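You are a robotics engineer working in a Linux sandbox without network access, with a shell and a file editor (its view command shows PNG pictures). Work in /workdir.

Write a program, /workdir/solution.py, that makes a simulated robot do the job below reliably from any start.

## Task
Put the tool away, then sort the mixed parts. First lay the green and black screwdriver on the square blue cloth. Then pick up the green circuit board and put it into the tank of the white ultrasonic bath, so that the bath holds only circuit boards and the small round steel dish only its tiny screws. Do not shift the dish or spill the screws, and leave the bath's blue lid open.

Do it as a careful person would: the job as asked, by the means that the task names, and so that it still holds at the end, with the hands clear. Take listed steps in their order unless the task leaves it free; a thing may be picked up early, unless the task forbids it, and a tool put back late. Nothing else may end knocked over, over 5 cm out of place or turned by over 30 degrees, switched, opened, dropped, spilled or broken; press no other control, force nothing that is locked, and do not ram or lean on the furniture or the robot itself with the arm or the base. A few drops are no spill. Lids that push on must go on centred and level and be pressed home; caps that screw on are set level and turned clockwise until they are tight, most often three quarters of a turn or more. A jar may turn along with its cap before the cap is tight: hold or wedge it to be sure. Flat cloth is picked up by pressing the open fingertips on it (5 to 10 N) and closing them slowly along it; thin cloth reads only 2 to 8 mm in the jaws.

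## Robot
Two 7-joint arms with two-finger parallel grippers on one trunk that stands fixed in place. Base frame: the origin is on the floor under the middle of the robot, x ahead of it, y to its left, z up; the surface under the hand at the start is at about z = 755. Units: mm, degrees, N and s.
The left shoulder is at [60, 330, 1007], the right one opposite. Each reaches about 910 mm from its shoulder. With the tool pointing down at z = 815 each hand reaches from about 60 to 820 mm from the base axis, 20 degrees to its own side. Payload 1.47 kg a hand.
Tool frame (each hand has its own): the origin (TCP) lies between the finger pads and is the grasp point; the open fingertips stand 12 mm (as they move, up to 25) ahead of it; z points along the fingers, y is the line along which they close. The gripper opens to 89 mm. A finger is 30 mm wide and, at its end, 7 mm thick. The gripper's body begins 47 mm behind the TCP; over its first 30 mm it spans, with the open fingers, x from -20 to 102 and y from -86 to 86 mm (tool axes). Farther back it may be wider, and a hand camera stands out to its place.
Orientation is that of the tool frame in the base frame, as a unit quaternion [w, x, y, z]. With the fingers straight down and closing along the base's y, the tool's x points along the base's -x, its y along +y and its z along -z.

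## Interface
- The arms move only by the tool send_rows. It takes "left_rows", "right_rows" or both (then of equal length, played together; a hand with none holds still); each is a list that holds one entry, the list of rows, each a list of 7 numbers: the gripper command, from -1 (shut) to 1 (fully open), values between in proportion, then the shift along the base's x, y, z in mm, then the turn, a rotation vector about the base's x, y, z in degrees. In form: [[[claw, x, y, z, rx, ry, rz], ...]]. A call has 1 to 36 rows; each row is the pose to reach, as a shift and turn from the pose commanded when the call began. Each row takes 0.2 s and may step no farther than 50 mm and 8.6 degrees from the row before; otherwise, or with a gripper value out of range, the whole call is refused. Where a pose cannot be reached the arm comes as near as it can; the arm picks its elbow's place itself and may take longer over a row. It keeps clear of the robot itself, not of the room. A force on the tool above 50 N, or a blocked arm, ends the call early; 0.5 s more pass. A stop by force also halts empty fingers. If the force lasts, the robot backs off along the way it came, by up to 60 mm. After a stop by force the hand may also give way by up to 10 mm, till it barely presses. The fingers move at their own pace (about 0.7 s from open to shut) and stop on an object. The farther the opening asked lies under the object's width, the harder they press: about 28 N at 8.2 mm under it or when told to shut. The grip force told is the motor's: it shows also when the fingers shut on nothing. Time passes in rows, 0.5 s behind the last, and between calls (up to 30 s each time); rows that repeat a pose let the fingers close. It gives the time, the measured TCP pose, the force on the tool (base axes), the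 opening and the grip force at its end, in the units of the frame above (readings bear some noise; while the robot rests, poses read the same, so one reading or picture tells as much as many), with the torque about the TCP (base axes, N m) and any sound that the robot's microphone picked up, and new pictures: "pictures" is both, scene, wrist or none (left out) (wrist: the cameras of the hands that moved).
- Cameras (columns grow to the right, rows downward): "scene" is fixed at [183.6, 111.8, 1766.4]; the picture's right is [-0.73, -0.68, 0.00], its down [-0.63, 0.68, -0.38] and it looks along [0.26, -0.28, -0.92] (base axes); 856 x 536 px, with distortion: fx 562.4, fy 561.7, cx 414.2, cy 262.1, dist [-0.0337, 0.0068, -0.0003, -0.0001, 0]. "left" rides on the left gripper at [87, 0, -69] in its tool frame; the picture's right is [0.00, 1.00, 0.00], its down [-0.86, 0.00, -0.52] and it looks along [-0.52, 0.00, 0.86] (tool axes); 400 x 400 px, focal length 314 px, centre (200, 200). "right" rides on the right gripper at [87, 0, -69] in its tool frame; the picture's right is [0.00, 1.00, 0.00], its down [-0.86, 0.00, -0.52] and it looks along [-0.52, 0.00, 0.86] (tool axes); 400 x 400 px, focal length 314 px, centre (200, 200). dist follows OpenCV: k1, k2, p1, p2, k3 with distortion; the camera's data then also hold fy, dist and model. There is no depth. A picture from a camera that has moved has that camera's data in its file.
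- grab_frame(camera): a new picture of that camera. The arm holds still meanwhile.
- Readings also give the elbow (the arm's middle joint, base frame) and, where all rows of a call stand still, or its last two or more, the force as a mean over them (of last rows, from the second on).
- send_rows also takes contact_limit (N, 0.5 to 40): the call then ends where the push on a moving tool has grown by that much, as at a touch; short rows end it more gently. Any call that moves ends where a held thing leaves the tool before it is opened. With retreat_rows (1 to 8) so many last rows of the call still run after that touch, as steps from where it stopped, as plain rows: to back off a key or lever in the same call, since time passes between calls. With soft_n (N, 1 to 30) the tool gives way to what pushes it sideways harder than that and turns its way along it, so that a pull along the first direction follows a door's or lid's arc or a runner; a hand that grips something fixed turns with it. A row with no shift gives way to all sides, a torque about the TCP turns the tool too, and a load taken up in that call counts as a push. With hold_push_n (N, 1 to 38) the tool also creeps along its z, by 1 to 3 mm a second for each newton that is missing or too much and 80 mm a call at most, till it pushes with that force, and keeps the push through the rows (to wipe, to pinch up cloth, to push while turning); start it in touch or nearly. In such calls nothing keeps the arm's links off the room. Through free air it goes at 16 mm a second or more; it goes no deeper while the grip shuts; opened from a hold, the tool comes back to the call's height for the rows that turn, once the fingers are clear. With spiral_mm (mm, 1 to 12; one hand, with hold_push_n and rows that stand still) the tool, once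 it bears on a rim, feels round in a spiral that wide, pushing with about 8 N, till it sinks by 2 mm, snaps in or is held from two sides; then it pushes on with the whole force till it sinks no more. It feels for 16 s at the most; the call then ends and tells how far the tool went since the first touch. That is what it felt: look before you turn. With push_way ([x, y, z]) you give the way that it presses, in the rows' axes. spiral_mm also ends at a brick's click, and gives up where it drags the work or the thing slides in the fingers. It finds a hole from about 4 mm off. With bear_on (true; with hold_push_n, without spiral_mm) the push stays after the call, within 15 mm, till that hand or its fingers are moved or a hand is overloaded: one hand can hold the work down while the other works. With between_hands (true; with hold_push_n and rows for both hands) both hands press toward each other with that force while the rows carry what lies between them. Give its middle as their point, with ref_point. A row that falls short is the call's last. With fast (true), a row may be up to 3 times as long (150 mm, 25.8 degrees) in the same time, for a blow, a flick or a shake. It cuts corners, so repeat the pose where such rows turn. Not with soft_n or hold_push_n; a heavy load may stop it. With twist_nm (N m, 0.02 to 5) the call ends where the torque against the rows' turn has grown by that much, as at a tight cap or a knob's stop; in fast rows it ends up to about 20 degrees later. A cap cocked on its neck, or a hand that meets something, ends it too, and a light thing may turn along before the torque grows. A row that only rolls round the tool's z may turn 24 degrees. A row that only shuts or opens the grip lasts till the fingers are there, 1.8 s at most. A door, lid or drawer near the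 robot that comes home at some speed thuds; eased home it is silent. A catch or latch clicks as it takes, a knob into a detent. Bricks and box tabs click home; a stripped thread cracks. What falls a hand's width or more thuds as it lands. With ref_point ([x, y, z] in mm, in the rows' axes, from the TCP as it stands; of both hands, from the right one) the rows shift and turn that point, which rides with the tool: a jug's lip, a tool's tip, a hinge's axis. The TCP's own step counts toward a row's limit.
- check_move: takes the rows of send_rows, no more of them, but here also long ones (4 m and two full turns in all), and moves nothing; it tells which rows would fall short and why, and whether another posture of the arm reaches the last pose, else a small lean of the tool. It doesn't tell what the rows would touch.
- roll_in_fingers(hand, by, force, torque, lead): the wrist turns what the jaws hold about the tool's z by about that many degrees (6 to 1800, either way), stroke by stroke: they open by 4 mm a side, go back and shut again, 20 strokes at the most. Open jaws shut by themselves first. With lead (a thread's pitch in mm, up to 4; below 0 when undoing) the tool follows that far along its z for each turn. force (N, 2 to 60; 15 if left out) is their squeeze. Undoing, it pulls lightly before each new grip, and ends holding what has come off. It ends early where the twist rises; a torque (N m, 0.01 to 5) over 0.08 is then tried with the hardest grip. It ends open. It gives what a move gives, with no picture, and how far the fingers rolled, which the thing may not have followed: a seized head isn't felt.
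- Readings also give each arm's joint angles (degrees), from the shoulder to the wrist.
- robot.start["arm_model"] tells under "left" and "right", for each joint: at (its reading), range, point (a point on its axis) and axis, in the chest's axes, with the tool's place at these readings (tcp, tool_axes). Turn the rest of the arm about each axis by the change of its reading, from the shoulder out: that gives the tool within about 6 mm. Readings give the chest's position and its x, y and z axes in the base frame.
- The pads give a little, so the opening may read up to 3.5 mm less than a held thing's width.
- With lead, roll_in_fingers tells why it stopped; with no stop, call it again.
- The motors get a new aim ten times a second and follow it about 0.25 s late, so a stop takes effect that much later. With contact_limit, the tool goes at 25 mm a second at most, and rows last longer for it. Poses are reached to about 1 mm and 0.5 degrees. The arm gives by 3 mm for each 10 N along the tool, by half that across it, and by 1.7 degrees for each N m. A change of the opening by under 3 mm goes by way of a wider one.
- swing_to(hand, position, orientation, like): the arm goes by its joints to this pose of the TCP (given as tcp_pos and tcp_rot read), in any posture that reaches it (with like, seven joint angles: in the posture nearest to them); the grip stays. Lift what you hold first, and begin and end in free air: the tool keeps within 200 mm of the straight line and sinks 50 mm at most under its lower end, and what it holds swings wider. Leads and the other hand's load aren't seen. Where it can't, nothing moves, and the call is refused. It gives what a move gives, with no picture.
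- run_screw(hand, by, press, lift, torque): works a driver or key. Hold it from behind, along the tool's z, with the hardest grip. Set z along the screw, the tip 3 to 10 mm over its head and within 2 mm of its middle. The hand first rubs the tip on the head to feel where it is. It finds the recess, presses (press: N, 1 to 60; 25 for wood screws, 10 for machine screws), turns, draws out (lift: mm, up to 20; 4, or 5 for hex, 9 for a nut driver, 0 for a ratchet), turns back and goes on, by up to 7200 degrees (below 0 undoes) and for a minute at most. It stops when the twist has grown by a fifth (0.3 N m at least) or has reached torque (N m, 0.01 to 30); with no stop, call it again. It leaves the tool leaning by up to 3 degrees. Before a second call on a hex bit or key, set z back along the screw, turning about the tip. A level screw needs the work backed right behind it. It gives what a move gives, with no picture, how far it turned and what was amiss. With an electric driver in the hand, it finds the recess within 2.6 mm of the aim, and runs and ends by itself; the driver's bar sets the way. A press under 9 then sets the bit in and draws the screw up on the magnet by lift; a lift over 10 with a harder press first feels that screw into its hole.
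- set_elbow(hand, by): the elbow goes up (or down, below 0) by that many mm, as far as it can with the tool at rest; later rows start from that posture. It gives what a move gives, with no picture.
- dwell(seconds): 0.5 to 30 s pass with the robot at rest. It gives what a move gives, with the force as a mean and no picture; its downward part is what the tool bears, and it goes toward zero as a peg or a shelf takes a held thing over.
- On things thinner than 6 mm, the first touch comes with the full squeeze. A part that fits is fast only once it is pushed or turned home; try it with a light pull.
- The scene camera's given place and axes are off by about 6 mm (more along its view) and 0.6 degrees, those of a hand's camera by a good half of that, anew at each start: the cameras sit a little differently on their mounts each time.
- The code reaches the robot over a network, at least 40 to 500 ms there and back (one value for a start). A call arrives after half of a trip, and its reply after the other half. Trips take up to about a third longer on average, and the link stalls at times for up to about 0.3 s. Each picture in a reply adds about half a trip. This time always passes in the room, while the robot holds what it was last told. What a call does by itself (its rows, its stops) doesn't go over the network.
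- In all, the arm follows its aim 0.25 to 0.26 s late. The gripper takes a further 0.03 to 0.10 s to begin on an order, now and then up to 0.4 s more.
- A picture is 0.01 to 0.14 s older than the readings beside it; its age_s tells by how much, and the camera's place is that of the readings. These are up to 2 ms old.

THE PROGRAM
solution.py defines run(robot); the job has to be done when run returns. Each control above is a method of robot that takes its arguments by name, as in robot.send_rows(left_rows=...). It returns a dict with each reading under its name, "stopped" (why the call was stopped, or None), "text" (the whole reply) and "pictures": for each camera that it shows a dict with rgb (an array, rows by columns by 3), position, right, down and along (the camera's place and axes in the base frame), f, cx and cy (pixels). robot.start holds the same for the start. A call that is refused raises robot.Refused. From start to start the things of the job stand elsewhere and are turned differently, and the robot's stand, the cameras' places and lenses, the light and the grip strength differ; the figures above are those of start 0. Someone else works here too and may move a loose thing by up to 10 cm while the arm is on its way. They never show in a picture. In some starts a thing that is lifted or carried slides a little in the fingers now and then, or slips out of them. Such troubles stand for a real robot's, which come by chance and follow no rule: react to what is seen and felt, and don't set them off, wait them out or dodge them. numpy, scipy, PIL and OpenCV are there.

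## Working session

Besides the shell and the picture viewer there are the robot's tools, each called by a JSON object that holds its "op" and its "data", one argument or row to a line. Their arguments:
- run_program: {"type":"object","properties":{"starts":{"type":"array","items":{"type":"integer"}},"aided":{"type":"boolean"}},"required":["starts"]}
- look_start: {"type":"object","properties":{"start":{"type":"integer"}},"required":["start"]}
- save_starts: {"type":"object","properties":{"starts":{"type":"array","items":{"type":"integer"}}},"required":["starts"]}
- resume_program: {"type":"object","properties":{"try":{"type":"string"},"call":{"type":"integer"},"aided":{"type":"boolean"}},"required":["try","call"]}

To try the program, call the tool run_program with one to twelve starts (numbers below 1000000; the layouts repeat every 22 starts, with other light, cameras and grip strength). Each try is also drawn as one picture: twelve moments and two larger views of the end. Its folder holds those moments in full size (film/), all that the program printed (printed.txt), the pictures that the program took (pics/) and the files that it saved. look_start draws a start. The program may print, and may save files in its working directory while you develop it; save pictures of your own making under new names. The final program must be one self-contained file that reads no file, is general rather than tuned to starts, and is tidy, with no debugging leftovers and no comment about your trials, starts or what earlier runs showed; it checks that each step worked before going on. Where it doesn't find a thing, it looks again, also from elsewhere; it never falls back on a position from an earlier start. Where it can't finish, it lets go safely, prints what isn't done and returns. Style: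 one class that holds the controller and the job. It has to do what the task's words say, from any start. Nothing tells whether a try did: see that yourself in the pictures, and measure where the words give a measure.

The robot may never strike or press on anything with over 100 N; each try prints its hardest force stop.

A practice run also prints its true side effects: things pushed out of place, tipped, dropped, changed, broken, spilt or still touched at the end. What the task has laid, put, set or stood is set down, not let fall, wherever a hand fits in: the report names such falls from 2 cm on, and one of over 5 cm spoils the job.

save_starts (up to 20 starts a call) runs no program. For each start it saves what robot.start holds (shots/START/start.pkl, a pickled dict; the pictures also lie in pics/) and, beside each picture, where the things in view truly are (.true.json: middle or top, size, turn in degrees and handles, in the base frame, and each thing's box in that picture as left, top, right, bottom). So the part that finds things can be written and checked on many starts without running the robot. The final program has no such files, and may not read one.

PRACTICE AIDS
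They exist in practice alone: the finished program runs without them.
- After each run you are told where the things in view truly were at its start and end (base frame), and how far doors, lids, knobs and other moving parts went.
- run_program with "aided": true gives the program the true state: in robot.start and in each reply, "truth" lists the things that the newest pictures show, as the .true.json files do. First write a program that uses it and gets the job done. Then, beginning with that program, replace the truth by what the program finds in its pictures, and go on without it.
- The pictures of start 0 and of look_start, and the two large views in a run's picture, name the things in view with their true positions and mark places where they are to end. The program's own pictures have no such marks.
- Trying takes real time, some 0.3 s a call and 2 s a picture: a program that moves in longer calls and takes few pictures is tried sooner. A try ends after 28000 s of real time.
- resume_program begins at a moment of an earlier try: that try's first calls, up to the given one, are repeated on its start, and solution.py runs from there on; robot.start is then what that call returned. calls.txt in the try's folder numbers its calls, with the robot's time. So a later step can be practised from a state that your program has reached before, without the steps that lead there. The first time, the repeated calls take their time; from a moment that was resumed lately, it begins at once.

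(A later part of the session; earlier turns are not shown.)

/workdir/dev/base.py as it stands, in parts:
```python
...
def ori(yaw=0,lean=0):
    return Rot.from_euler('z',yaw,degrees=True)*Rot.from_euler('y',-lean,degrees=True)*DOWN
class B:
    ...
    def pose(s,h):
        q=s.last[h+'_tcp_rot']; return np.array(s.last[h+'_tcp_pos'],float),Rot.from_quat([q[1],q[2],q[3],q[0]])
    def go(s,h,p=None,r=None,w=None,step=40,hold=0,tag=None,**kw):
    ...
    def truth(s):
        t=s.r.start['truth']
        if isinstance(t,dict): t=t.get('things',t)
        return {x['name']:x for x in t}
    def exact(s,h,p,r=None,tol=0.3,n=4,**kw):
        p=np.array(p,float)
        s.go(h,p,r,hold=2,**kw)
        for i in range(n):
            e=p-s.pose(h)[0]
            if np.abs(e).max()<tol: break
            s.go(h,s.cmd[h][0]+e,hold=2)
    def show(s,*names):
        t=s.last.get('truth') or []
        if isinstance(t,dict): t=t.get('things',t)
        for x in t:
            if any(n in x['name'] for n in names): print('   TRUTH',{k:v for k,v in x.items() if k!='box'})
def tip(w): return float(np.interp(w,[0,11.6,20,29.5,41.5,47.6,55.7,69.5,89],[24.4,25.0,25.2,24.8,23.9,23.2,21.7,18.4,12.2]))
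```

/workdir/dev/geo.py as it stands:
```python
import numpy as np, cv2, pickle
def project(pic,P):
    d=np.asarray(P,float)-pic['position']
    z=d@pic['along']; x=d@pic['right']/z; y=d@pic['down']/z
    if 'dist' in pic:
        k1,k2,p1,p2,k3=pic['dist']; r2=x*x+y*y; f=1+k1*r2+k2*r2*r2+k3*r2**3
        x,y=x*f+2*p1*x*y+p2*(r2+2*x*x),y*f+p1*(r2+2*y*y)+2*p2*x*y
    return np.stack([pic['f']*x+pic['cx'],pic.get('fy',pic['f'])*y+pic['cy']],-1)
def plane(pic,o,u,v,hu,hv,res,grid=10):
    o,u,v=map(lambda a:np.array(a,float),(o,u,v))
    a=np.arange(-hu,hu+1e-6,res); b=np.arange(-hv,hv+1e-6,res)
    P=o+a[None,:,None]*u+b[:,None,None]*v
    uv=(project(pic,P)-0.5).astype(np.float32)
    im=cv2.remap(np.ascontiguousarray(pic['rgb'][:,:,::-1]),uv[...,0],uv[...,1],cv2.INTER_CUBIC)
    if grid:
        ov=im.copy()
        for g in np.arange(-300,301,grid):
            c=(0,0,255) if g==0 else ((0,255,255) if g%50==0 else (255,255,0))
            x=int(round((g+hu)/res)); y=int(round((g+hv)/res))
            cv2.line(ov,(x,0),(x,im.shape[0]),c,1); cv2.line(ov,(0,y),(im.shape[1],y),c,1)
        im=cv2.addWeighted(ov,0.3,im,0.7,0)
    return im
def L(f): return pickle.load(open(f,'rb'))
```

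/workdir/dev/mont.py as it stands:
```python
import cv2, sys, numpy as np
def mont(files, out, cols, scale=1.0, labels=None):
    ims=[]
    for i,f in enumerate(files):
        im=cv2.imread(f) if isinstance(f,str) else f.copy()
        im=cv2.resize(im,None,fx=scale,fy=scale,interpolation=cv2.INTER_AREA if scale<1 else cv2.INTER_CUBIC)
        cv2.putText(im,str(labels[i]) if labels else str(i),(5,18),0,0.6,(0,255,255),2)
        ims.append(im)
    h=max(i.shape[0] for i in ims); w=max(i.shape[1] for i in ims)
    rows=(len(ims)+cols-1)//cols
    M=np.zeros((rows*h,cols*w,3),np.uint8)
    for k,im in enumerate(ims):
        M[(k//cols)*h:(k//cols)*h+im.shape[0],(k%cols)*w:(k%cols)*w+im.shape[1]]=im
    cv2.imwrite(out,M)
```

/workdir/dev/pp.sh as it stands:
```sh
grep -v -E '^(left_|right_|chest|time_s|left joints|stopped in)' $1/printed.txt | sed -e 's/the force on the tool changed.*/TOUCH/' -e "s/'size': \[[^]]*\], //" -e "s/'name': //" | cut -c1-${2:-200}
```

View /workdir/dev/m1.png

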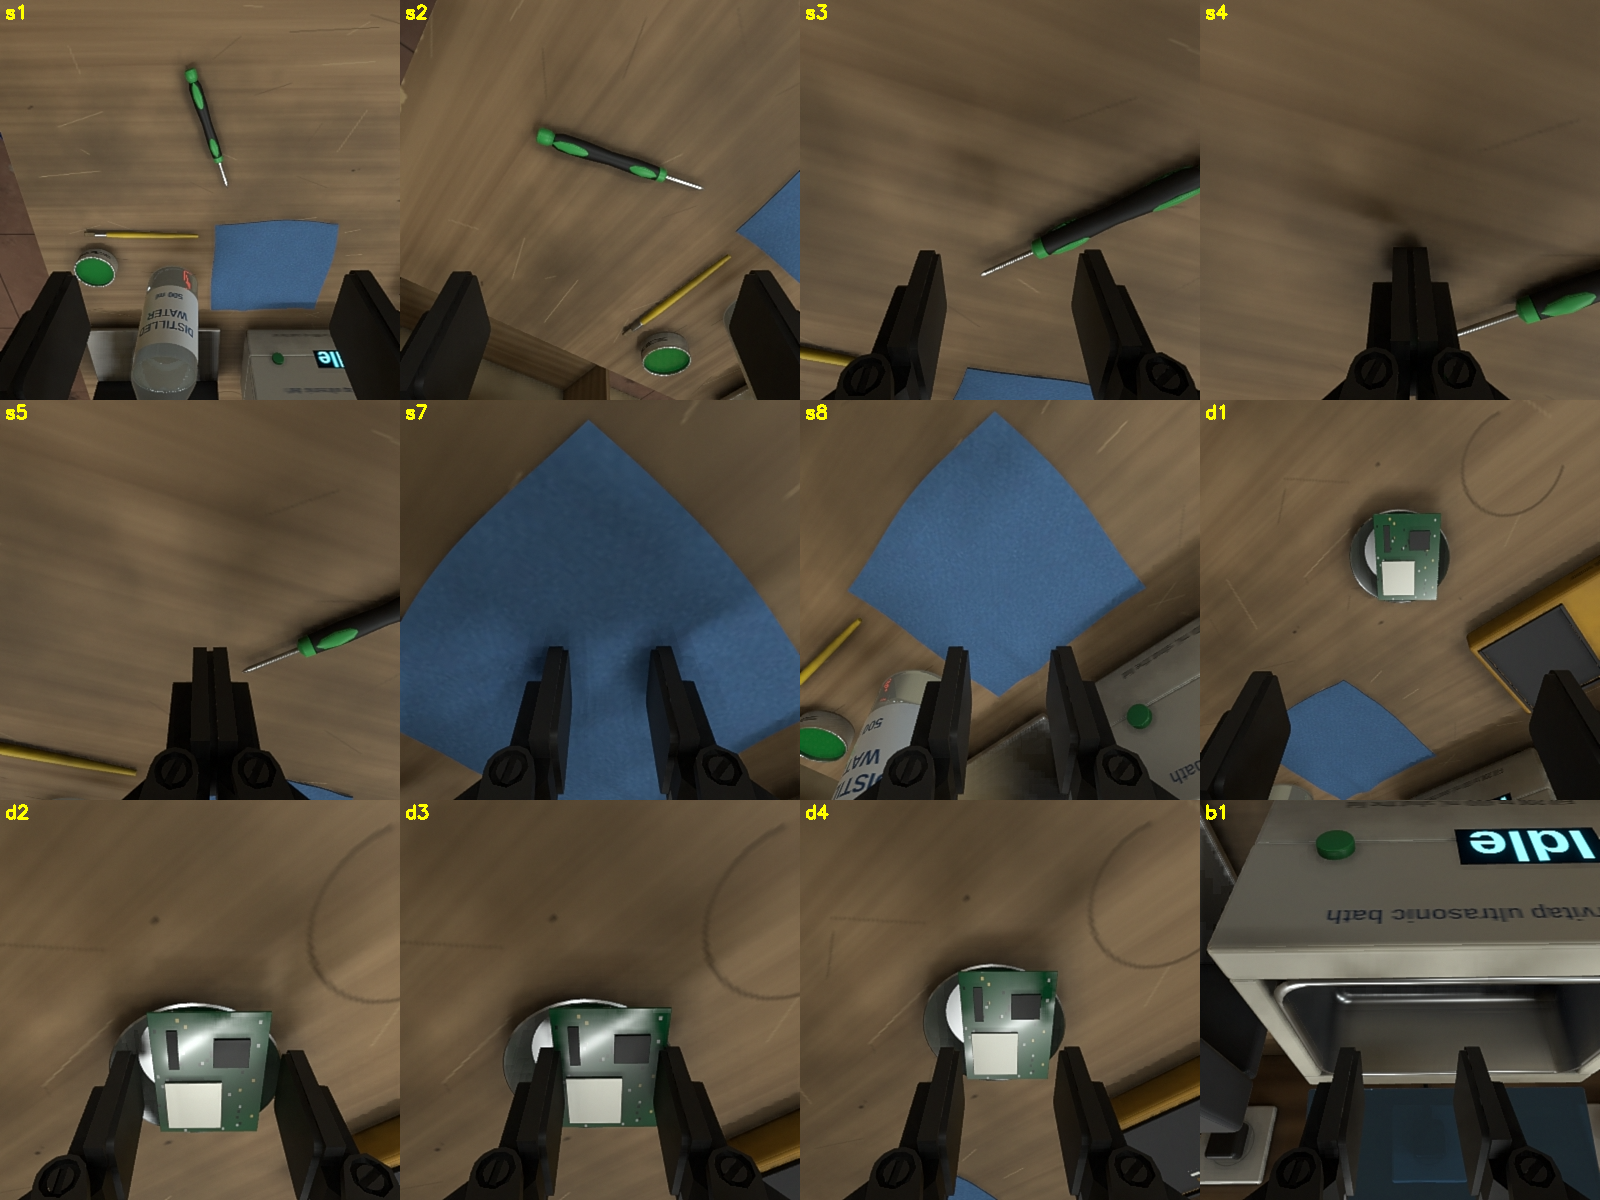

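```bash
cd /workdir; cat > dev/cal.py <<'E'
import numpy as np, cv2, glob, sys, time
from scipy.spatial.transform import Rotation as Rot
from scipy.optimize import least_squares
from geo import L
class View:
    def __init__(s,pic,mount=np.zeros(7)):
        s.pic=pic; s.rgb=pic['rgb']; s.set(mount)
    def set(s,m):
        p=s.pic; A=np.array([p['right'],p['down'],p['along']],float).T
        s.o=np.array(p['position'])+A@m[:3]; s.A=A@Rot.from_rotvec(m[3:6],degrees=True).as_matrix(); s.f=p['f']*(1+m[6]/100)
        s.c=np.array([p['cx'],p['cy']])-0.5
    def project(s,P):
        d=(np.asarray(P,float)-s.o)@s.A
        return s.f*d[...,:2]/np.maximum(d[...,2:],1)+s.c
    def onplane(s,uv,z):
        d=np.concatenate([(uv-s.c)/s.f,np.ones(uv.shape[:-1]+(1,))],-1)@s.A.T
        return s.o+d*((z-s.o[2])/d[...,2:])
    def top(s,x0,y0,nx,ny,res,z):
        P=np.stack(np.broadcast_arrays(x0+res*np.arange(nx)[None],y0+res*np.arange(ny)[:,None],z),-1)
        uv=s.project(P).astype(np.float32)
        ok=(uv[...,0]>1)&(uv[...,0]<398)&(uv[...,1]>1)&(uv[...,1]<398)&~((uv[...,1]>235)&(np.abs(uv[...,0]-200)>s.free))
        return cv2.remap(s.rgb,uv[...,0],uv[...,1],cv2.INTER_LINEAR),ok
def matches(a,b,z,search):
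    h=max(a.o[2],b.o[2])-z; res=h/330
    q=np.array([[0,0],[399,0],[399,399],[0,399.]])
    A,Bq=a.onplane(q,z),b.onplane(q,z)
    lo=np.maximum(A.min(0),Bq.min(0)); hi=np.minimum(A.max(0),Bq.max(0))
    nx,ny=((hi-lo)[:2]/res).astype(int)
    if min(nx,ny)<60: return np.zeros((0,2)),np.zeros((0,2))
    G=[];OK=[]
    for v in (a,b):
        im,ok=v.top(lo[0],lo[1],nx,ny,res,z)
        g=np.log(im.astype(np.float32).mean(2)+10)
        G.append(cv2.GaussianBlur(g,(0,0),1.0)-cv2.GaussianBlur(g,(0,0),4)); OK.append(ok)
    r=12; S=int(search/res)+2
    m=cv2.erode((OK[0]&OK[1]).astype(np.uint8),np.ones((2*r+9,2*r+9),np.uint8),borderValue=0)
    pts=cv2.goodFeaturesToTrack(np.clip(G[0],-.08,.08),80,0.005,14,mask=m,blockSize=11)
    pa=[];pb=[]
    Gb=cv2.copyMakeBorder(G[1],S,S,S,S,cv2.BORDER_CONSTANT)
    for x,y in ([] if pts is None else pts[:,0].astype(int)):
        c=cv2.matchTemplate(Gb[y-r:y+r+2*S+1,x-r:x+r+2*S+1],G[0][y-r:y+r+1,x-r:x+r+1],cv2.TM_CCOEFF_NORMED)
        _,s,_,(i,j)=cv2.minMaxLoc(c)
        if s<0.65 or min(i,j)==0 or max(i,j)==2*S: continue
        dx=.5*(c[j,i-1]-c[j,i+1])/(c[j,i-1]-2*s+c[j,i+1]-1e-9); dy=.5*(c[j-1,i]-c[j+1,i])/(c[j-1,i]-2*s+c[j+1,i]-1e-9)
        pa.append([lo[0]+res*x,lo[1]+res*y,z]); pb.append([lo[0]+res*(x+i-S+dx),lo[1]+res*(y+j-S+dy),z])
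    if not pa: return np.zeros((0,2)),np.zeros((0,2))
    return a.project(pa),b.project(pb)
def calibrate(V,z=755.,fz=1e-3,ff=1e-3,verbose=True):
    x=np.r_[np.zeros(7),z]
    for search in (20,4,2):
        M=[(V[i],V[j],*matches(V[i],V[j],x[7],search)) for i in range(len(V)) for j in range(i)]
        M=[m for m in M if len(m[2])]
        def f(x):
            for v in V: v.set(x[:7])
            return np.concatenate([((a.onplane(ua,x[7])-b.onplane(ub,x[7]))[:,:2]*330/(max(a.o[2],b.o[2])-z)).ravel() for a,b,ua,ub in M]+[(x-np.r_[np.zeros(7),z])/np.array([10,10,10,1,1,1,ff,fz])*.3])
        for sc in ((5,1.5,.5) if search>10 else (.4,)):
            s=least_squares(f,x,loss='cauchy',f_scale=sc); x=s.x
        r=np.abs(f(x))
        if verbose: print(search,x.round(2),len(r)//2,'inl',(r<.7).mean().round(2),'med',np.median(r).round(2))
    return x
def load(run,tags,hand='right'):
    V=[]
    for t in tags:
        d=L(f'{run}/x_{t}.pkl'); v=View(d['pictures'][hand]); v.free=d[hand+'_width']*1.45; V.append(v)
    return V
if __name__=='__main__':
    for run,tags in (('runs/003_start0',['d1000','d900','d830','d805y','d805y2']),('runs/003_start0',['d1000','d900','d830','d805y','d805y2','b1000l','b1000']),('runs/004_start2',['s1','s2','s3','d1'])):
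        for ff,fz in((1e-3,1e-3),(10,1e-3),(1e-3,100)):
            t=time.time(); V=load(run,tags); x=calibrate(V,ff=ff,fz=fz); print(time.time()-t)
E
cd /workdir && PYTHONPATH=dev python3 dev/cal.py
```

```text
Traceback (most recent call last):
  File "/workdir/dev/cal.py", line 1, in <module>
    import numpy as np, cv2, glob, sys, time
ModuleNotFoundError: No module named 'cv2'
```

```bash
cd /workdir; echo $PYTHONPATH; python3 dev/cal.py
```

```text
20 [ 5.90e-01 -2.36e+00  1.35e+01  2.50e-01 -3.30e-01  2.40e-01 -0.00e+00
  7.55e+02] 514 inl 0.29 med 3.39
4 [ 5.400e-01 -2.390e+00  1.337e+01  2.400e-01 -3.200e-01  2.400e-01
 -0.000e+00  7.550e+02] 271 inl 0.53 med 0.62
2 [ 3.600e-01 -2.400e+00  1.329e+01  2.300e-01 -2.600e-01  1.400e-01
 -0.000e+00  7.550e+02] 222 inl 0.6 med 0.42
1.6967251300811768
20 [ 0.0000000e+00 -0.0000000e+00 -3.5872688e+05  0.0000000e+00
  0.0000000e+00  1.0000000e-02  1.6483804e+05  7.5500000e+02] 514 inl 1.0 med 0.01
4 [  0.   0.   0.   0.   0.   0.   0. 755.] 4 inl 1.0 med 0.0
2 [ 1.400e-01 -2.120e+00  1.182e+01  8.000e-02 -2.100e-01 -7.000e-02
 -4.700e-01  7.550e+02] 82 inl 0.57 med 0.53
1.4478654861450195
20 [ 1.961000e+01  6.498760e+03 -1.077984e+04 -2.050000e+00 -1.485000e+01
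  3.805000e+01 -0.000000e+00  1.335042e+04] 514 inl 0.82 med 0.38
4 [ 1.177000e+01  5.970420e+03 -9.892690e+03 -4.300000e-01 -1.281000e+01
  3.464000e+01  0.000000e+00  1.232051e+04] 42 inl 0.94 med 0.05
2 [ 3.19000e+00  4.72849e+03 -7.82575e+03  2.90000e-01 -8.28000e+00
  2.38200e+01  0.00000e+00  9.91540e+03] 23 inl 0.89 med 0.08
1.5788145065307617
20 [-1.600e-01 -2.320e+00  1.359e+01  2.600e-01 -6.000e-02 -1.700e-01
 -0.000e+00  7.550e+02] 613 inl 0.27 med 3.77
4 [-2.800e-01 -2.330e+00  1.353e+01  2.600e-01 -2.000e-02 -2.100e-01
 -0.000e+00  7.550e+02] 312 inl 0.5 med 0.72
2 [-2.600e-01 -2.360e+00  1.351e+01  2.500e-01 -3.000e-02 -2.100e-01
 -0.000e+00  7.550e+02] 259 inl 0.57 med 0.51
2.298830270767212
20 [-1.400e-01 -2.310e+00  1.393e+01  2.600e-01 -7.000e-02 -1.600e-01
 -1.600e-01  7.550e+02] 613 inl 0.27 med 3.78
4 [-2.400e-01 -2.320e+00  1.363e+01  2.700e-01 -4.000e-02 -1.800e-01
 -5.000e-02  7.550e+02] 308 inl 0.48 med 0.74
2 [-2.100e-01 -2.290e+00  1.377e+01  2.700e-01 -4.000e-02 -2.200e-01
 -1.000e-01  7.550e+02] 263 inl 0.57 med 0.49
2.3534739017486572
20 [-9.8593000e+02  3.2389416e+05 -5.3583306e+05  3.8110000e+01
 -2.8930000e+01  5.8330000e+01  0.0000000e+00  6.2649141e+05] 613 inl 0.65 med 0.35
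4 [  0.   0.   0.   0.  -0.   0.   0. 755.] 4 inl 1.0 med 0.0
2 [ 7.6000e-01  9.2000e-01  6.4400e+00  1.2000e-01 -4.5000e-01  3.7000e-01
 -0.0000e+00  7.6022e+02] 88 inl 0.6 med 0.49
2.389928102493286
20 [-3.45e+00 -1.18e+00  4.38e+00  1.15e+00  1.90e-01 -9.50e-01  0.00e+00
  7.55e+02] 183 inl 0.35 med 1.09
4 [-2.95e+00 -1.70e+00  4.57e+00  1.11e+00  2.00e-02 -1.01e+00  0.00e+00
  7.55e+02] 171 inl 0.43 med 0.85
2 [-2.82e+00 -1.68e+00  4.56e+00  1.11e+00 -2.00e-02 -1.03e+00  0.00e+00
  7.55e+02] 136 inl 0.48 med 0.72
0.8130671977996826
20 [-4.25e+00 -1.22e+00 -1.07e+00  1.06e+00  4.00e-01 -9.30e-01  2.03e+00
  7.55e+02] 183 inl 0.46 med 0.85
4 [-4.58e+00 -1.11e+00 -1.64e+00  1.04e+00  5.00e-01 -9.50e-01  2.29e+00
  7.55e+02] 153 inl 0.5 med 0.7
2 [-4.24e+00 -8.30e-01 -9.00e-01  1.11e+00  4.10e-01 -9.70e-01  2.03e+00
  7.55e+02] 138 inl 0.53 med 0.65
0.8207786083221436
20 [ 3.43900e+01  2.73863e+03 -4.60817e+03 -1.45000e+00 -2.44000e+00
  1.39000e+00 -0.00000e+00  6.09676e+03] 183 inl 0.81 med 0.24
4 [ 2.49800e+01  2.00598e+03 -3.37407e+03 -6.50000e-01 -1.95000e+00
  9.90000e-01 -0.00000e+00  4.66557e+03] 75 inl 0.97 med 0.11
2 [ 1.49100e+01  1.36137e+03 -2.28965e+03 -1.00000e-01 -1.14000e+00
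  3.30000e-01 -0.00000e+00  3.40992e+03] 76 inl 0.98 med 0.11
0.9390082359313965
```

```bash
cd /workdir; cat dev/base.py > solution.py; cat >> solution.py <<'E'
def cur(b,name):
    t=b.last['truth']
    if isinstance(t,dict): t=t.get('things',t)
    return [x for x in t if x['name']==name][0]
def run(robot):
    b=B(robot); T=b.truth()
    bd=np.array(T['green circuit board']['centre']); di=np.array(T['steel screw dish']['centre'])
    s=np.array([np.cos(np.radians(51)),np.sin(np.radians(51)),0])
    b.go('left',[330,450,1100])
    g=di+33.5*s
    b.go('right',[g[0],g[1],860],ori(51),w=80,hold=1,pictures='wrist',tag='a0')
    b.exact('right',[g[0],g[1],800],w=76,n=2)
    b.exact('right',[g[0],g[1],764+tip(62)],step=4,tol=.6,n=2)
    b.go('right',hold=1,pictures='wrist',tag='a1')
    b.go('right',w=54,hold=3,pictures='wrist',tag='a2')
    b.show('green circuit','dish')
    b.go('right',b.cmd['right'][0]+[0,0,20],step=4,pictures='wrist',tag='a3')
    b.show('green circuit','dish')
    b.go('right',[420,-70,800],ori(0),step=20,pictures='wrist',tag='a4')
    b.go('right',[420,-70,770],step=2,contact_limit=3,pictures='wrist',tag='a5')
    b.show('green circuit','dish')
    b.go('right',w=72,hold=1,pictures='wrist',tag='a6')
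    b.show('green circuit','dish')
    for k,(dz,push) in enumerate(((0,0),(0.7,0),(0,5),(-1,0))):
        b.go('right',b.cmd['right'][0]+[0,0,30],step=15,hold=1,pictures='wrist')
        c=cur(b,'green circuit board'); y=(c['yaw']+150)%180-150; c=c['centre']
        b.go('right',[c[0],c[1],800],ori(y),w=50,hold=1)
        b.exact('right',[c[0],c[1],790],n=1)
        b.go('right',b.cmd['right'][0]-[0,0,20],step=1.5,contact_limit=2)
        if push:
            b.go('right',w=30,hold=8,hold_push_n=push,pictures='wrist',tag=f't{k}')
        else:
            b.go('right',b.cmd['right'][0]+[0,0,tip(42)-tip(50)+dz],hold=1)
            b.go('right',w=30,hold=3,pictures='wrist',tag=f't{k}')
        b.show('green circuit')
        b.go('right',b.cmd['right'][0]+[0,0,10],step=3,pictures='wrist',tag=f'u{k}')
        b.show('green circuit')
        b.go('right',b.cmd['right'][0]-[0,0,9],step=3)
        b.go('right',w=54,hold=1)
E
```

```text
(no output)
```

{"op": "run_program", "data": {
  "starts": [0],
  "aided": true
}}

```text
start 0: the program ran to its end; ended at 94 s after 52 calls; force stops 0; side effects: none; picture: runs/005_start0/film.png
truly, at the start (base frame, mm): green precision screwdriver middle [310.0, -201.0, 761.0], turned 60.0 degrees; blue cleaning cloth middle [572.0, -157.0, 756.0]; green circuit board middle [432.0, 35.0, 772.0], turned 141.0 degrees; ultrasonic bath middle [750.0, -90.0, 810.0], turned -90.0 degrees; blue bottle cap middle [595.0, -285.0, 938.0], turned -90.0 degrees; steel screw dish middle [430.0, 30.0, 763.0], turned 90.0 degrees; test button middle [550.0, 140.0, 775.0], slid to -0.0 (shut 0.0, open 2.0); battery tester middle [570.0, 100.0, 782.0], turned -90.0 degrees; wireless charging pad middle [580.0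, 250.0, 770.0], turned -90.0 degrees; distilled water bottle middle [595.0, -285.0, 849.0], turned -90.0 degrees; heat switch middle [672.0, 74.0, 790.0], turned to -12.0 degrees (shut -12.0, open 12.0)
truly, at the end (base frame, mm): green precision screwdriver middle [310.0, -201.0, 761.0], turned 60.0 degrees; blue cleaning cloth middle [572.0, -157.0, 756.0]; green circuit board middle [394.0, -72.0, 756.0], turned 91.0 degrees; ultrasonic bath middle [750.0, -90.0, 810.0], turned -90.0 degrees; steel screw dish middle [430.0, 30.0, 763.0], turned 90.0 degrees; battery tester middle [570.0, 100.0, 782.0], turned -90.0 degrees; test button middle [550.0, 140.0, 775.0], slid to -0.0 (shut 0.0, open 2.0); yellow mask brush middle [513.0, -319.0, 758.0], turned -92.0 degrees; bath start button middle [682.0, -145.0, 809.0], slid to -0.0 (shut 0.0, open 2.0); distilled water bottle middle [595.0, -285.0, 849.0], turned -90.0 degrees; top bench pedestal drawer middle [483.0, -130.0, 503.0], slid to 0.0 (shut 0.0, open 455.0); heat switch middle [672.0, 74.0, 790.0], turned to -12.0 degrees (shut -12.0, open 12.0); blue bottle cap middle [595.0, -285.0, 938.0], turned -90.0 degrees; solder mask tin middle [560.0, -380.0, 764.0], turned -90.0 degrees; blue circuit board middle [750.0, -55.0, 810.0], turned 90.0 degrees; wireless charging pad middle [580.0, 250.0, 770.0], turned -90.0 degrees
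truly, parts that move: test button slides from 0 (shut) to 2 (open) mm: -0 at the start, -0 to -0 on the way, -0 at the end; heat switch turns from -12 (shut) to 12 (open) degrees: -12 at the start, -12 to -12 on the way, -12 at the end; press lid turns from 0 (shut) to 110 (open) degrees: -4 at the start, -4 to -4 on the way, -4 at the end; bath start button slides from 0 (shut) to 2 (open) mm: -0 at the start, -0 to -0 on the way, -0 at the end; top bench pedestal drawer slides from 0 (shut) to 455 (open) mm: 0 at the start, 0 to 0 on the way, 0 at the end
.7 [394.8 -72.9 777.9] err [ 0.6 -1.7  8. ] rot 0.20 w 50.2 ff 0.1 F [-0.5, -0.2, 0.9] stop stopped in row 10 (right hand): the force on the tool changed by as much as was asked; the commanded pose now lies on the row's line, as far along as the tool got
right t=72.5 [395.1 -71.9 780.8] err [0.3 1.  2.9] rot 0.23 w 29.9 ff 1.6 F [0.4, 0.7, 4.0] stop None
   TRUTH {'name': 'green circuit board', 'centre': [396.0, -71.0, 756.0], 'size': [62.0, 42.0, 3.0], 'yaw': 90.0, 'tilt': 0, 'foot_top_z': [755.0, 758.0]}
right t=74.2 [394.5 -72.  789. ] err [-0.3  0.9  1.1] rot 0.00 w 30.0 ff 0.1 F [-0.3, -0.6, -0.3] stop None
   TRUTH {'name': 'green circuit board', 'centre': [396.0, -72.0, 756.0], 'size': [62.0, 42.0, 3.0], 'yaw': 90.0, 'tilt': 0, 'foot_top_z': [755.0, 758.0]}
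right t=75.7 [395.  -72.4 782. ] err [0.2 0.5 3.1] rot 0.00 w 30.0 ff 0.7 F [0.5, -1.0, 5.5] stop None
right t=77.5 [395.  -72.5 782.2] err [0.2 0.4 3.3] rot 0.11 w 54.0 ff 0.1 F [-0.4, -0.4, 0.0] stop None
right t=78.9 [393.4 -72.5 808.3] err [-1.4  0.4 -0.6] rot 0.00 w 54.0 ff 0.1 F [-0.3, -0.8, -0.4] stop None
right t=80.2 [396.6 -70.9 799.5] err [ 0.6  1.1 -0.5] rot 0.41 w 50.2 ff 0.0 F [-0.6, -0.7, 0.1] stop None
right t=81.5 [396.6 -72.2 788.1] err [ 0.6 -0.2 -1.9] rot 0.41 w 50.2 ff 0.2 F [0.4, 0.1, 0.2] stop None
right t=82.9 [395.8 -71.3 790.3] err [ 0.4  0.5 -1.6] rot 0.41 w 50.2 ff 0.0 F [0.4, 0.2, 0.6] stop None
right t=86.1 [394.8 -72.5 777.9] err [-0.6 -0.7  6. ] rot 0.36 w 50.2 ff 0.3 F [0.0, 0.1, 1.0] stop stopped in row 12 (right hand): the force on the tool changed by as much as was asked; the commanded pose now lies on the row's line, as far along as the tool got
right t=87.3 [395.3 -71.7 778. ] err [0.5 0.8 0. ] rot 0.11 w 50.2 ff 0.0 F [1.0, 0.3, -0.5] stop None
right t=89.2 [395.7 -70.7 780.8] err [0.9 1.8 2.8] rot 0.23 w 30.5 ff 1.6 F [-1.5, -0.2, 5.5] stop None
   TRUTH {'name': 'green circuit board', 'centre': [397.0, -71.0, 756.0], 'size': [62.0, 42.0, 3.0], 'yaw': 90.0, 'tilt': 0, 'foot_top_z': [755.0, 758.0]}
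right t=91.0 [395.8 -71.8 787.4] err [ 1.   0.7 -0.6] rot 0.11 w 29.7 ff 0.0 F [0.0, 0.5, 0.6] stop None
   TRUTH {'name': 'green circuit board', 'centre': [396.0, -72.0, 756.0], 'size': [62.0, 42.0, 3.0], 'yaw': 91.0, 'tilt': 0, 'foot_top_z': [755.0, 758.0]}
right t=92.5 [396.  -71.4 782.1] err [1.2 1.1 3.1] rot 0.16 w 29.7 ff 0.5 F [-0.4, -1.2, 5.6] stop None
right t=94.3 [395.8 -71.3 781.5] err [1.  1.2 2.5] rot 0.00 w 53.9 ff 0.0 F [-0.4, 0.0, -0.1] stop None
```

```bash
cd /workdir; bash dev/pp.sh runs/005_start0 150 | sed -n 2,45p;  python3 -c "
import sys; sys.path.insert(0,'dev')
from mont import *
S=['a1','a2','a3','a5','t0','t2']
ims=[(255*(cv2.imread(f'runs/005_start0/x_{s}_right.png')[150:,40:360]/255.)**.65).astype(np.uint8) for s in S]
mont(ims,'dev/m1.png',3,1.7,S)
"
```

```text
right t=6.6 [454.   54.5 860.5] err [ 2.9 -1.5  0.5] rot 0.27 w 79.8 ff 0.3 F [-0.1, 0.5, 0.1] stop None
right t=8.3 [453.   54.9 800.7] err [ 1.9 -1.1  0.7] rot 0.24 w 75.7 ff 0.1 F [-0.3, 0.7, -0.3] stop None
right t=9.7 [449.9  55.5 800.7] err [ 0.7 -1.7  1.4] rot 0.24 w 75.7 ff 0.0 F [0.1, -0.7, 0.1] stop None
right t=11.1 [450.6  56.3 799.6] err [ 0.3 -1.4  1. ] rot 0.24 w 75.7 ff 0.0 F [0.6, -0.5, 0.4] stop None
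right t=13.1 [450.4  55.8 785.1] err [-0.7 -0.2  0.9] rot 0.24 w 75.7 ff 0.0 F [-1.1, 0.5, 0.2] stop None
right t=14.4 [451.3  56.5 784.2] err [-0.5  0.2  0.9] rot 0.24 w 75.7 ff 0.1 F [0.0, -0.6, -0.7] stop None
right t=15.6 [451.3  56.5 784.2] err [-0.5  0.2  0.9] rot 0.24 w 75.7 ff 0.0 F [-0.4, 0.5, -0.4] stop None
right t=17.5 [451.3  56.5 784.3] err [-0.5  0.2  1. ] rot 0.24 w 62.0 ff 22.3 F [0.5, -0.1, -0.5] stop None
   TRUTH {'green circuit board', 'centre': [433.0, 34.0, 772.0], 'yaw': 141.0, 'tilt': 0, 'foot_top_z': [770.0, 773.0]}
   TRUTH {'steel screw dish', 'centre': [430.0, 30.0, 763.0], 'yaw': 90.0, 'tilt': 0, 'foot_top_z': [755.0, 770.0]}
right t=19.4 [451.   56.4 803.8] err [-0.8  0.1  0.5] rot 0.24 w 62.0 ff 22.0 F [-0.5, 0.2, 0.0] stop None
   TRUTH {'green circuit board', 'centre': [433.0, 34.0, 792.0], 'yaw': 141.0, 'tilt': 0, 'foot_top_z': [790.0, 793.0]}
   TRUTH {'steel screw dish', 'centre': [430.0, 30.0, 763.0], 'yaw': 90.0, 'tilt': 0, 'foot_top_z': [755.0, 770.0]}
right t=21.8 [419.  -69.8 800. ] err [-1.   0.2  0. ] rot 0.38 w 62.0 ff 22.2 F [0.1, 0.0, -0.6] stop None
right t=25.5 [419.7 -70.8 776. ] err [-0.3 -0.8  6. ] rot 0.34 w 62.0 ff 22.0 F [-0.2, -0.4, 0.1] stop stopped in row 14 (right hand): TOUCH
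   TRUTH {'green circuit board', 'centre': [390.0, -71.0, 764.0], 'yaw': 90.0, 'tilt': 0, 'foot_top_z': [762.0, 765.0]}
   TRUTH {'steel screw dish', 'centre': [430.0, 30.0, 763.0], 'yaw': 90.0, 'tilt': 0, 'foot_top_z': [755.0, 770.0]}
right t=27.0 [419.9 -70.8 776. ] err [0.2 0.  0. ] rot 0.00 w 71.6 ff 0.0 F [-0.1, -0.4, -0.1] stop None
   TRUTH {'green circuit board', 'centre': [391.0, -71.0, 756.0], 'yaw': 90.0, 'tilt': 0, 'foot_top_z': [755.0, 758.0]}
   TRUTH {'steel screw dish', 'centre': [430.0, 30.0, 763.0], 'yaw': 90.0, 'tilt': 0, 'foot_top_z': [755.0, 770.0]}
right t=28.5 [419.1 -69.5 805.5] err [-0.6  1.3 -0.5] rot 0.00 w 71.6 ff 0.0 F [0.1, 0.1, 1.0] stop None
right t=32.0 [391.4 -70.2 800.6] err [0.4 0.8 0.6] rot 0.44 w 50.0 ff 0.0 F [0.4, -0.8, -0.3] stop None
right t=33.4 [391.6 -69.9 790.2] err [0.6 1.1 0.2] rot 0.44 w 49.6 ff 0.1 F [-0.3, 0.1, 0.2] stop None
right t=34.8 [391.5 -71.2 789.4] err [ 1.1  0.9 -0.4] rot 0.44 w 49.6 ff 0.0 F [0.2, -0.6, -0.2] stop None
right t=37.6 [390.8 -71.6 778.1] err [0.4 0.5 8.3] rot 0.44 w 49.6 ff 0.0 F [0.0, -0.2, 0.9] stop stopped in row 10 (right hand): TOUCH
right t=38.8 [390.9 -71.7 779.2] err [ 0.1 -0.1  0. ] rot 0.00 w 50.1 ff 0.1 F [0.1, 0.1, -0.9] stop None
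right t=40.5 [391.3 -70.8 781.4] err [0.5 0.8 2.2] rot 0.23 w 30.0 ff 0.8 F [-0.2, 0.5, 6.1] stop None
   TRUTH {'green circuit board', 'centre': [392.0, -70.0, 756.0], 'yaw': 90.0, 'tilt': 0, 'foot_top_z': [755.0, 758.0]}
right t=42.2 [391.2 -72.4 789.7] err [ 0.4 -0.8  0.5] rot 0.11 w 30.0 ff 0.0 F [-1.2, -0.7, 0.2] stop None
   TRUTH {'green circuit board', 'centre': [392.0, -72.0, 756.0], 'yaw': 90.0, 'tilt': 0, 'foot_top_z': [755.0, 758.0]}
right t=43.7 [391.  -70.3 782.1] err [0.2 1.3 1.9] rot 0.16 w 30.0 ff 0.1 F [0.3, -0.5, 2.3] stop None
right t=45.1 [390.4 -71.  780.7] err [-0.4  0.6  0.5] rot 0.11 w 53.5 ff 0.0 F [-0.5, 0.9, 0.5] stop None
right t=46.5 [390.8 -73.7 811.1] err [ 0.  -2.1  0.9] rot 0.11 w 53.5 ff 0.0 F [-0.9, -0.8, 0.1] stop None
right t=47.8 [390.4 -73.4 800.2] err [-0.6 -1.4  0.2] rot 0.20 w 50.0 ff 0.1 F [0.3, -0.2, -0.5] stop None
right t=49.1 [389.9 -72.8 790.6] err [-1.1 -0.8  0.6] rot 0.20 w 50.0 ff 0.1 F [-0.3, 0.2, -1.0] stop None
right t=50.5 [391.5 -71.2 790.6] err [-0.6  0.   1.2] rot 0.20 w 50.0 ff 0.1 F [0.0, 0.1, 0.9] stop None
right t=53.4 [392.3 -70.5 778. ] err [0.2 0.7 8.6] rot 0.16 w 50.0 ff 0.1 F [-0.3, -0.1, 0.3] stop stopped in row 10 (right hand): TOUCH
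right t=54.6 [392.5 -70.8 779.4] err [ 0.2 -0.3 -0.4] rot 0.11 w 50.0 ff 0.0 F [0.1, -0.7, 0.1] stop None
right t=56.3 [392.2 -70.  781.5] err [-0.1  0.5  1.7] rot 0.23 w 30.6 ff 1.1 F [-2.1, -0.2, 4.0] stop None
   TRUTH {'green circuit board', 'centre': [393.0, -71.0, 756.0], 'yaw': 90.0, 'tilt': 0, 'foot_top_z': [755.0, 758.0]}
right t=58.0 [391.5 -72.1 788.8] err [-0.8 -1.6 -1. ] rot 0.20 w 29.5 ff 0.1 F [0.2, -0.7, 0.0] stop None
   TRUTH {'green circuit board', 'centre': [393.0, -72.0, 756.0], 'yaw': 90.0, 'tilt': 0, 'foot_top_z': [755.0, 758.0]}
right t=59.6 [392.8 -71.1 782.1] err [ 0.5 -0.6  1.3] rot 0.11 w 29.8 ff 0.6 F [-1.0, -1.0, 4.8] stop None
right t=61.4 [392.8 -71.1 782.3] err [ 0.5 -0.6  1.5] rot 0.11 w 54.1 ff 0.0 F [-0.1, -0.1, 0.0] stop None
```

View /workdir/dev/m1.png

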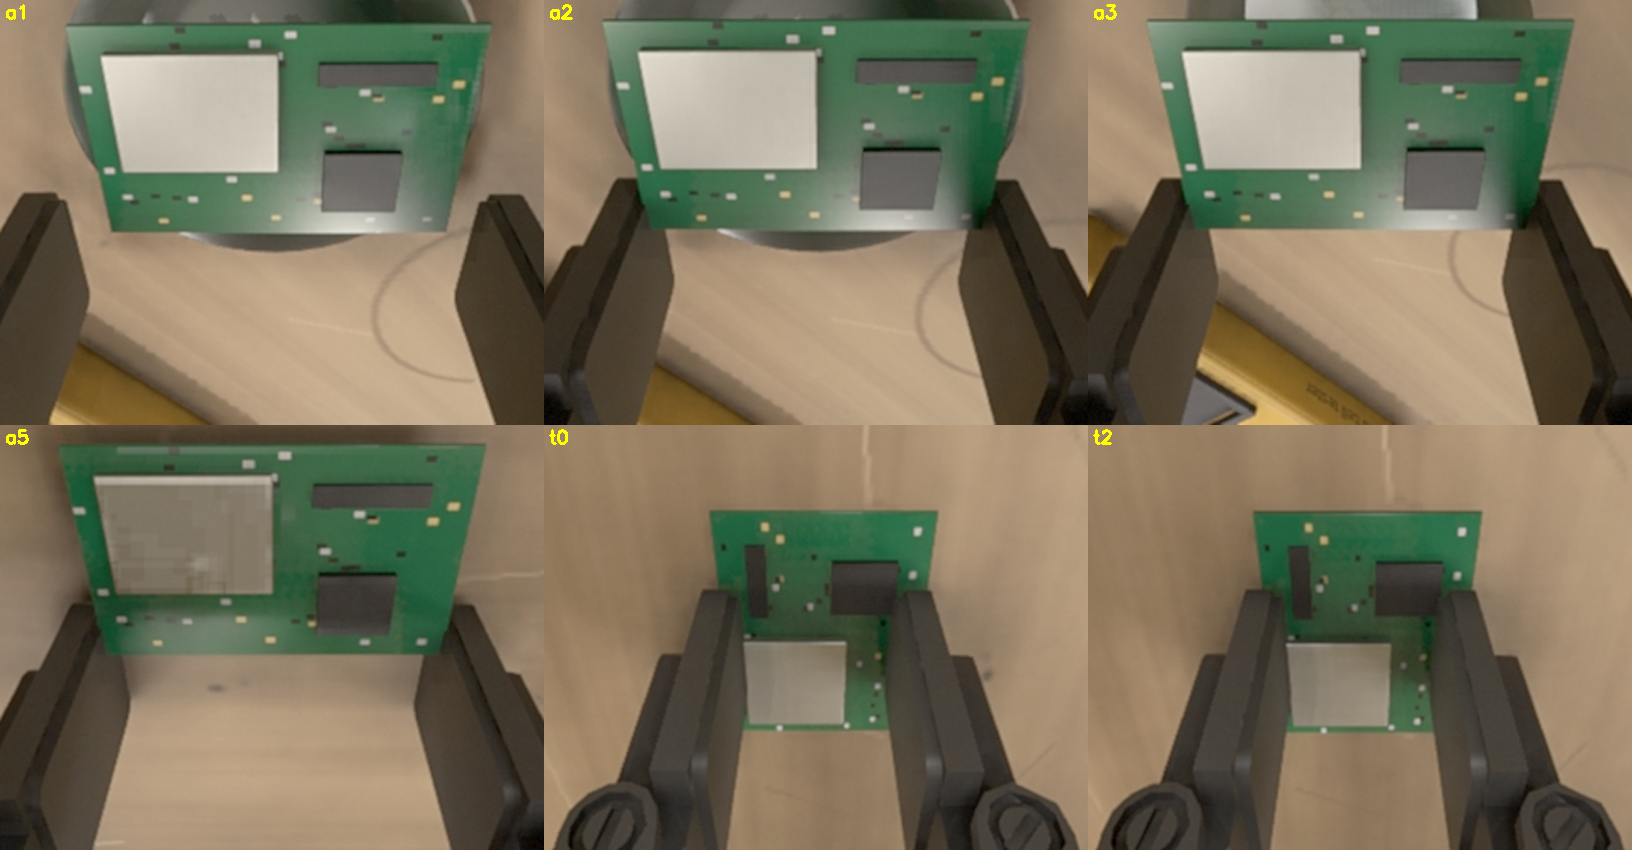

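```bash
cd /workdir; cat dev/base.py > solution.py; cat >> solution.py <<'E'
def cur(b,name):
    t=b.last['truth']
    if isinstance(t,dict): t=t.get('things',t)
    t=[x for x in t if x['name']==name]
    return t[0] if t else None
def U(a): return np.array([np.cos(np.radians(a)),np.sin(np.radians(a)),0])
SD='green precision screwdriver'; BD='green circuit board'
class Lost(Exception): pass
def run(robot):
    b=B(robot); T=b.truth(); log=[]
    def note(*a): log.append(' '.join(map(str,a)))
    def rel(name):
        c=cur(b,name); p,r=b.pose('right')
        return None if c is None else (r.inv().apply(np.array(c['centre'])-p).round(1).tolist(),c.get('tilt'))
    def carry(name,*a,**k):
        b.go('right',*a,pictures='wrist',**k); note('  ',name[6:11],b.pose('right')[0].round(),'w',b.last['right_width'],'rel',rel(name),(b.last['stopped'] or '')[:150])
        if b.last['right_width']<(4 if name==SD else 57) or 'force on the tool changed' not in (b.last['stopped'] or 'force on the tool changed'):
            b.go('right',hold=3,pictures='both',tag='lost%d'%len(log)); note('LOST',cur(b,name),b.last['text'].split('\n')[-1]); raise Lost
    ba=np.array(T['ultrasonic bath']['centre']); cl=np.array(T['blue cleaning cloth']['centre']); sd=T[SD]
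    b.go('left',[330,450,1100])
    try:
        for k in range(6):
            y=(sd['yaw']+150)%180-150; g=np.array(sd['centre'])-14*U(sd['yaw'])
            b.go('right',[g[0],g[1],880 if k==0 else 815],ori(y),w=60,hold=2,pictures='both' if k==0 else 'wrist')
            n=cur(b,SD)
            if n is None: b.last=robot.grab_frame(camera='scene'); n=cur(b,SD); b.go('right')
            if n['centre']!=sd['centre']: note('MOVED',k,sd['centre'],n['centre'],n['yaw'])
            elif k: break
            sd=n
        b.go('right',[g[0],g[1],790],w=36)
        b.go('right',b.cmd['right'][0]-[0,0,25],step=2,contact_limit=3)
        b.go('right',b.cmd['right'][0]+[0,0,1.5],hold=1)
        carry(SD,w=0,hold=1)
        carry(SD,b.cmd['right'][0]+[0,0,30],step=10)
        u2=Rot.from_euler('z',-45-y,degrees=True).apply(U(sd['yaw'])); p=cl-14*u2
        carry(SD,[p[0],p[1],810],ori(-45),step=25,hold=1)
        carry(SD,[p[0],p[1],770],step=2,contact_limit=2)
        b.go('right',b.cmd['right'][0]+[0,0,.5],w=18,hold=4,pictures='wrist'); note('rel',cur(b,SD))
        b.go('right',[p[0],p[1],860],step=10,pictures='wrist'); note('rel',cur(b,SD),cl)
    except Lost:
        b.go('right',b.cmd['right'][0]+[0,0,60])
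    try:
        bd=T[BD]; di=T['steel screw dish']
        for k in range(6):
            s=U(bd['yaw']-90); g=np.array(di['centre'])+32*s
            b.go('right',[g[0],g[1],880 if k==0 else 810],ori(bd['yaw']-90),w=78,hold=2,pictures='wrist')
            n=cur(b,BD); di=cur(b,'steel screw dish')
            if n['centre']!=bd['centre']: note('MOVED',k,bd['centre'],n['centre'],n['yaw'],di)
            elif k: break
            bd=n
        b.exact('right',[g[0],g[1],761+tip(62)],step=4,tol=.8,n=2)
        carry(BD,w=50,hold=2)
        carry(BD,b.cmd['right'][0]+[0,0,15],step=4)
        note(cur(b,'steel screw dish')['centre'])
        carry(BD,[ba[0]-170,ba[1]+60,810],ori(0),step=20)
        lean=28; x=ba[0]+15; yy=ba[1]-14
        carry(BD,[x-110,yy,925],ori(0,lean),step=20)
        carry(BD,[x-15,yy,915],step=20,hold=1)
        carry(BD,[x,yy,865],step=8,contact_limit=4)
        carry(BD,[x,yy,825],step=1.5,contact_limit=2,tag='b4')
        b.go('right',w=67,hold=2,pictures='wrist',tag='b6'); note(b.last['right_contact_force'])
        b.go('right',[x-25,yy,920],step=8,contact_limit=8,pictures='wrist',tag='b7'); note(cur(b,BD),cur(b,'blue circuit board'),ba)
        b.go('right',[x-60,yy,1000],pictures='wrist',tag='b8')
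    except Lost:
        pass
    open('log.txt','w').write('\n'.join(log)+'\n')
E
```

```text
(no output)
```

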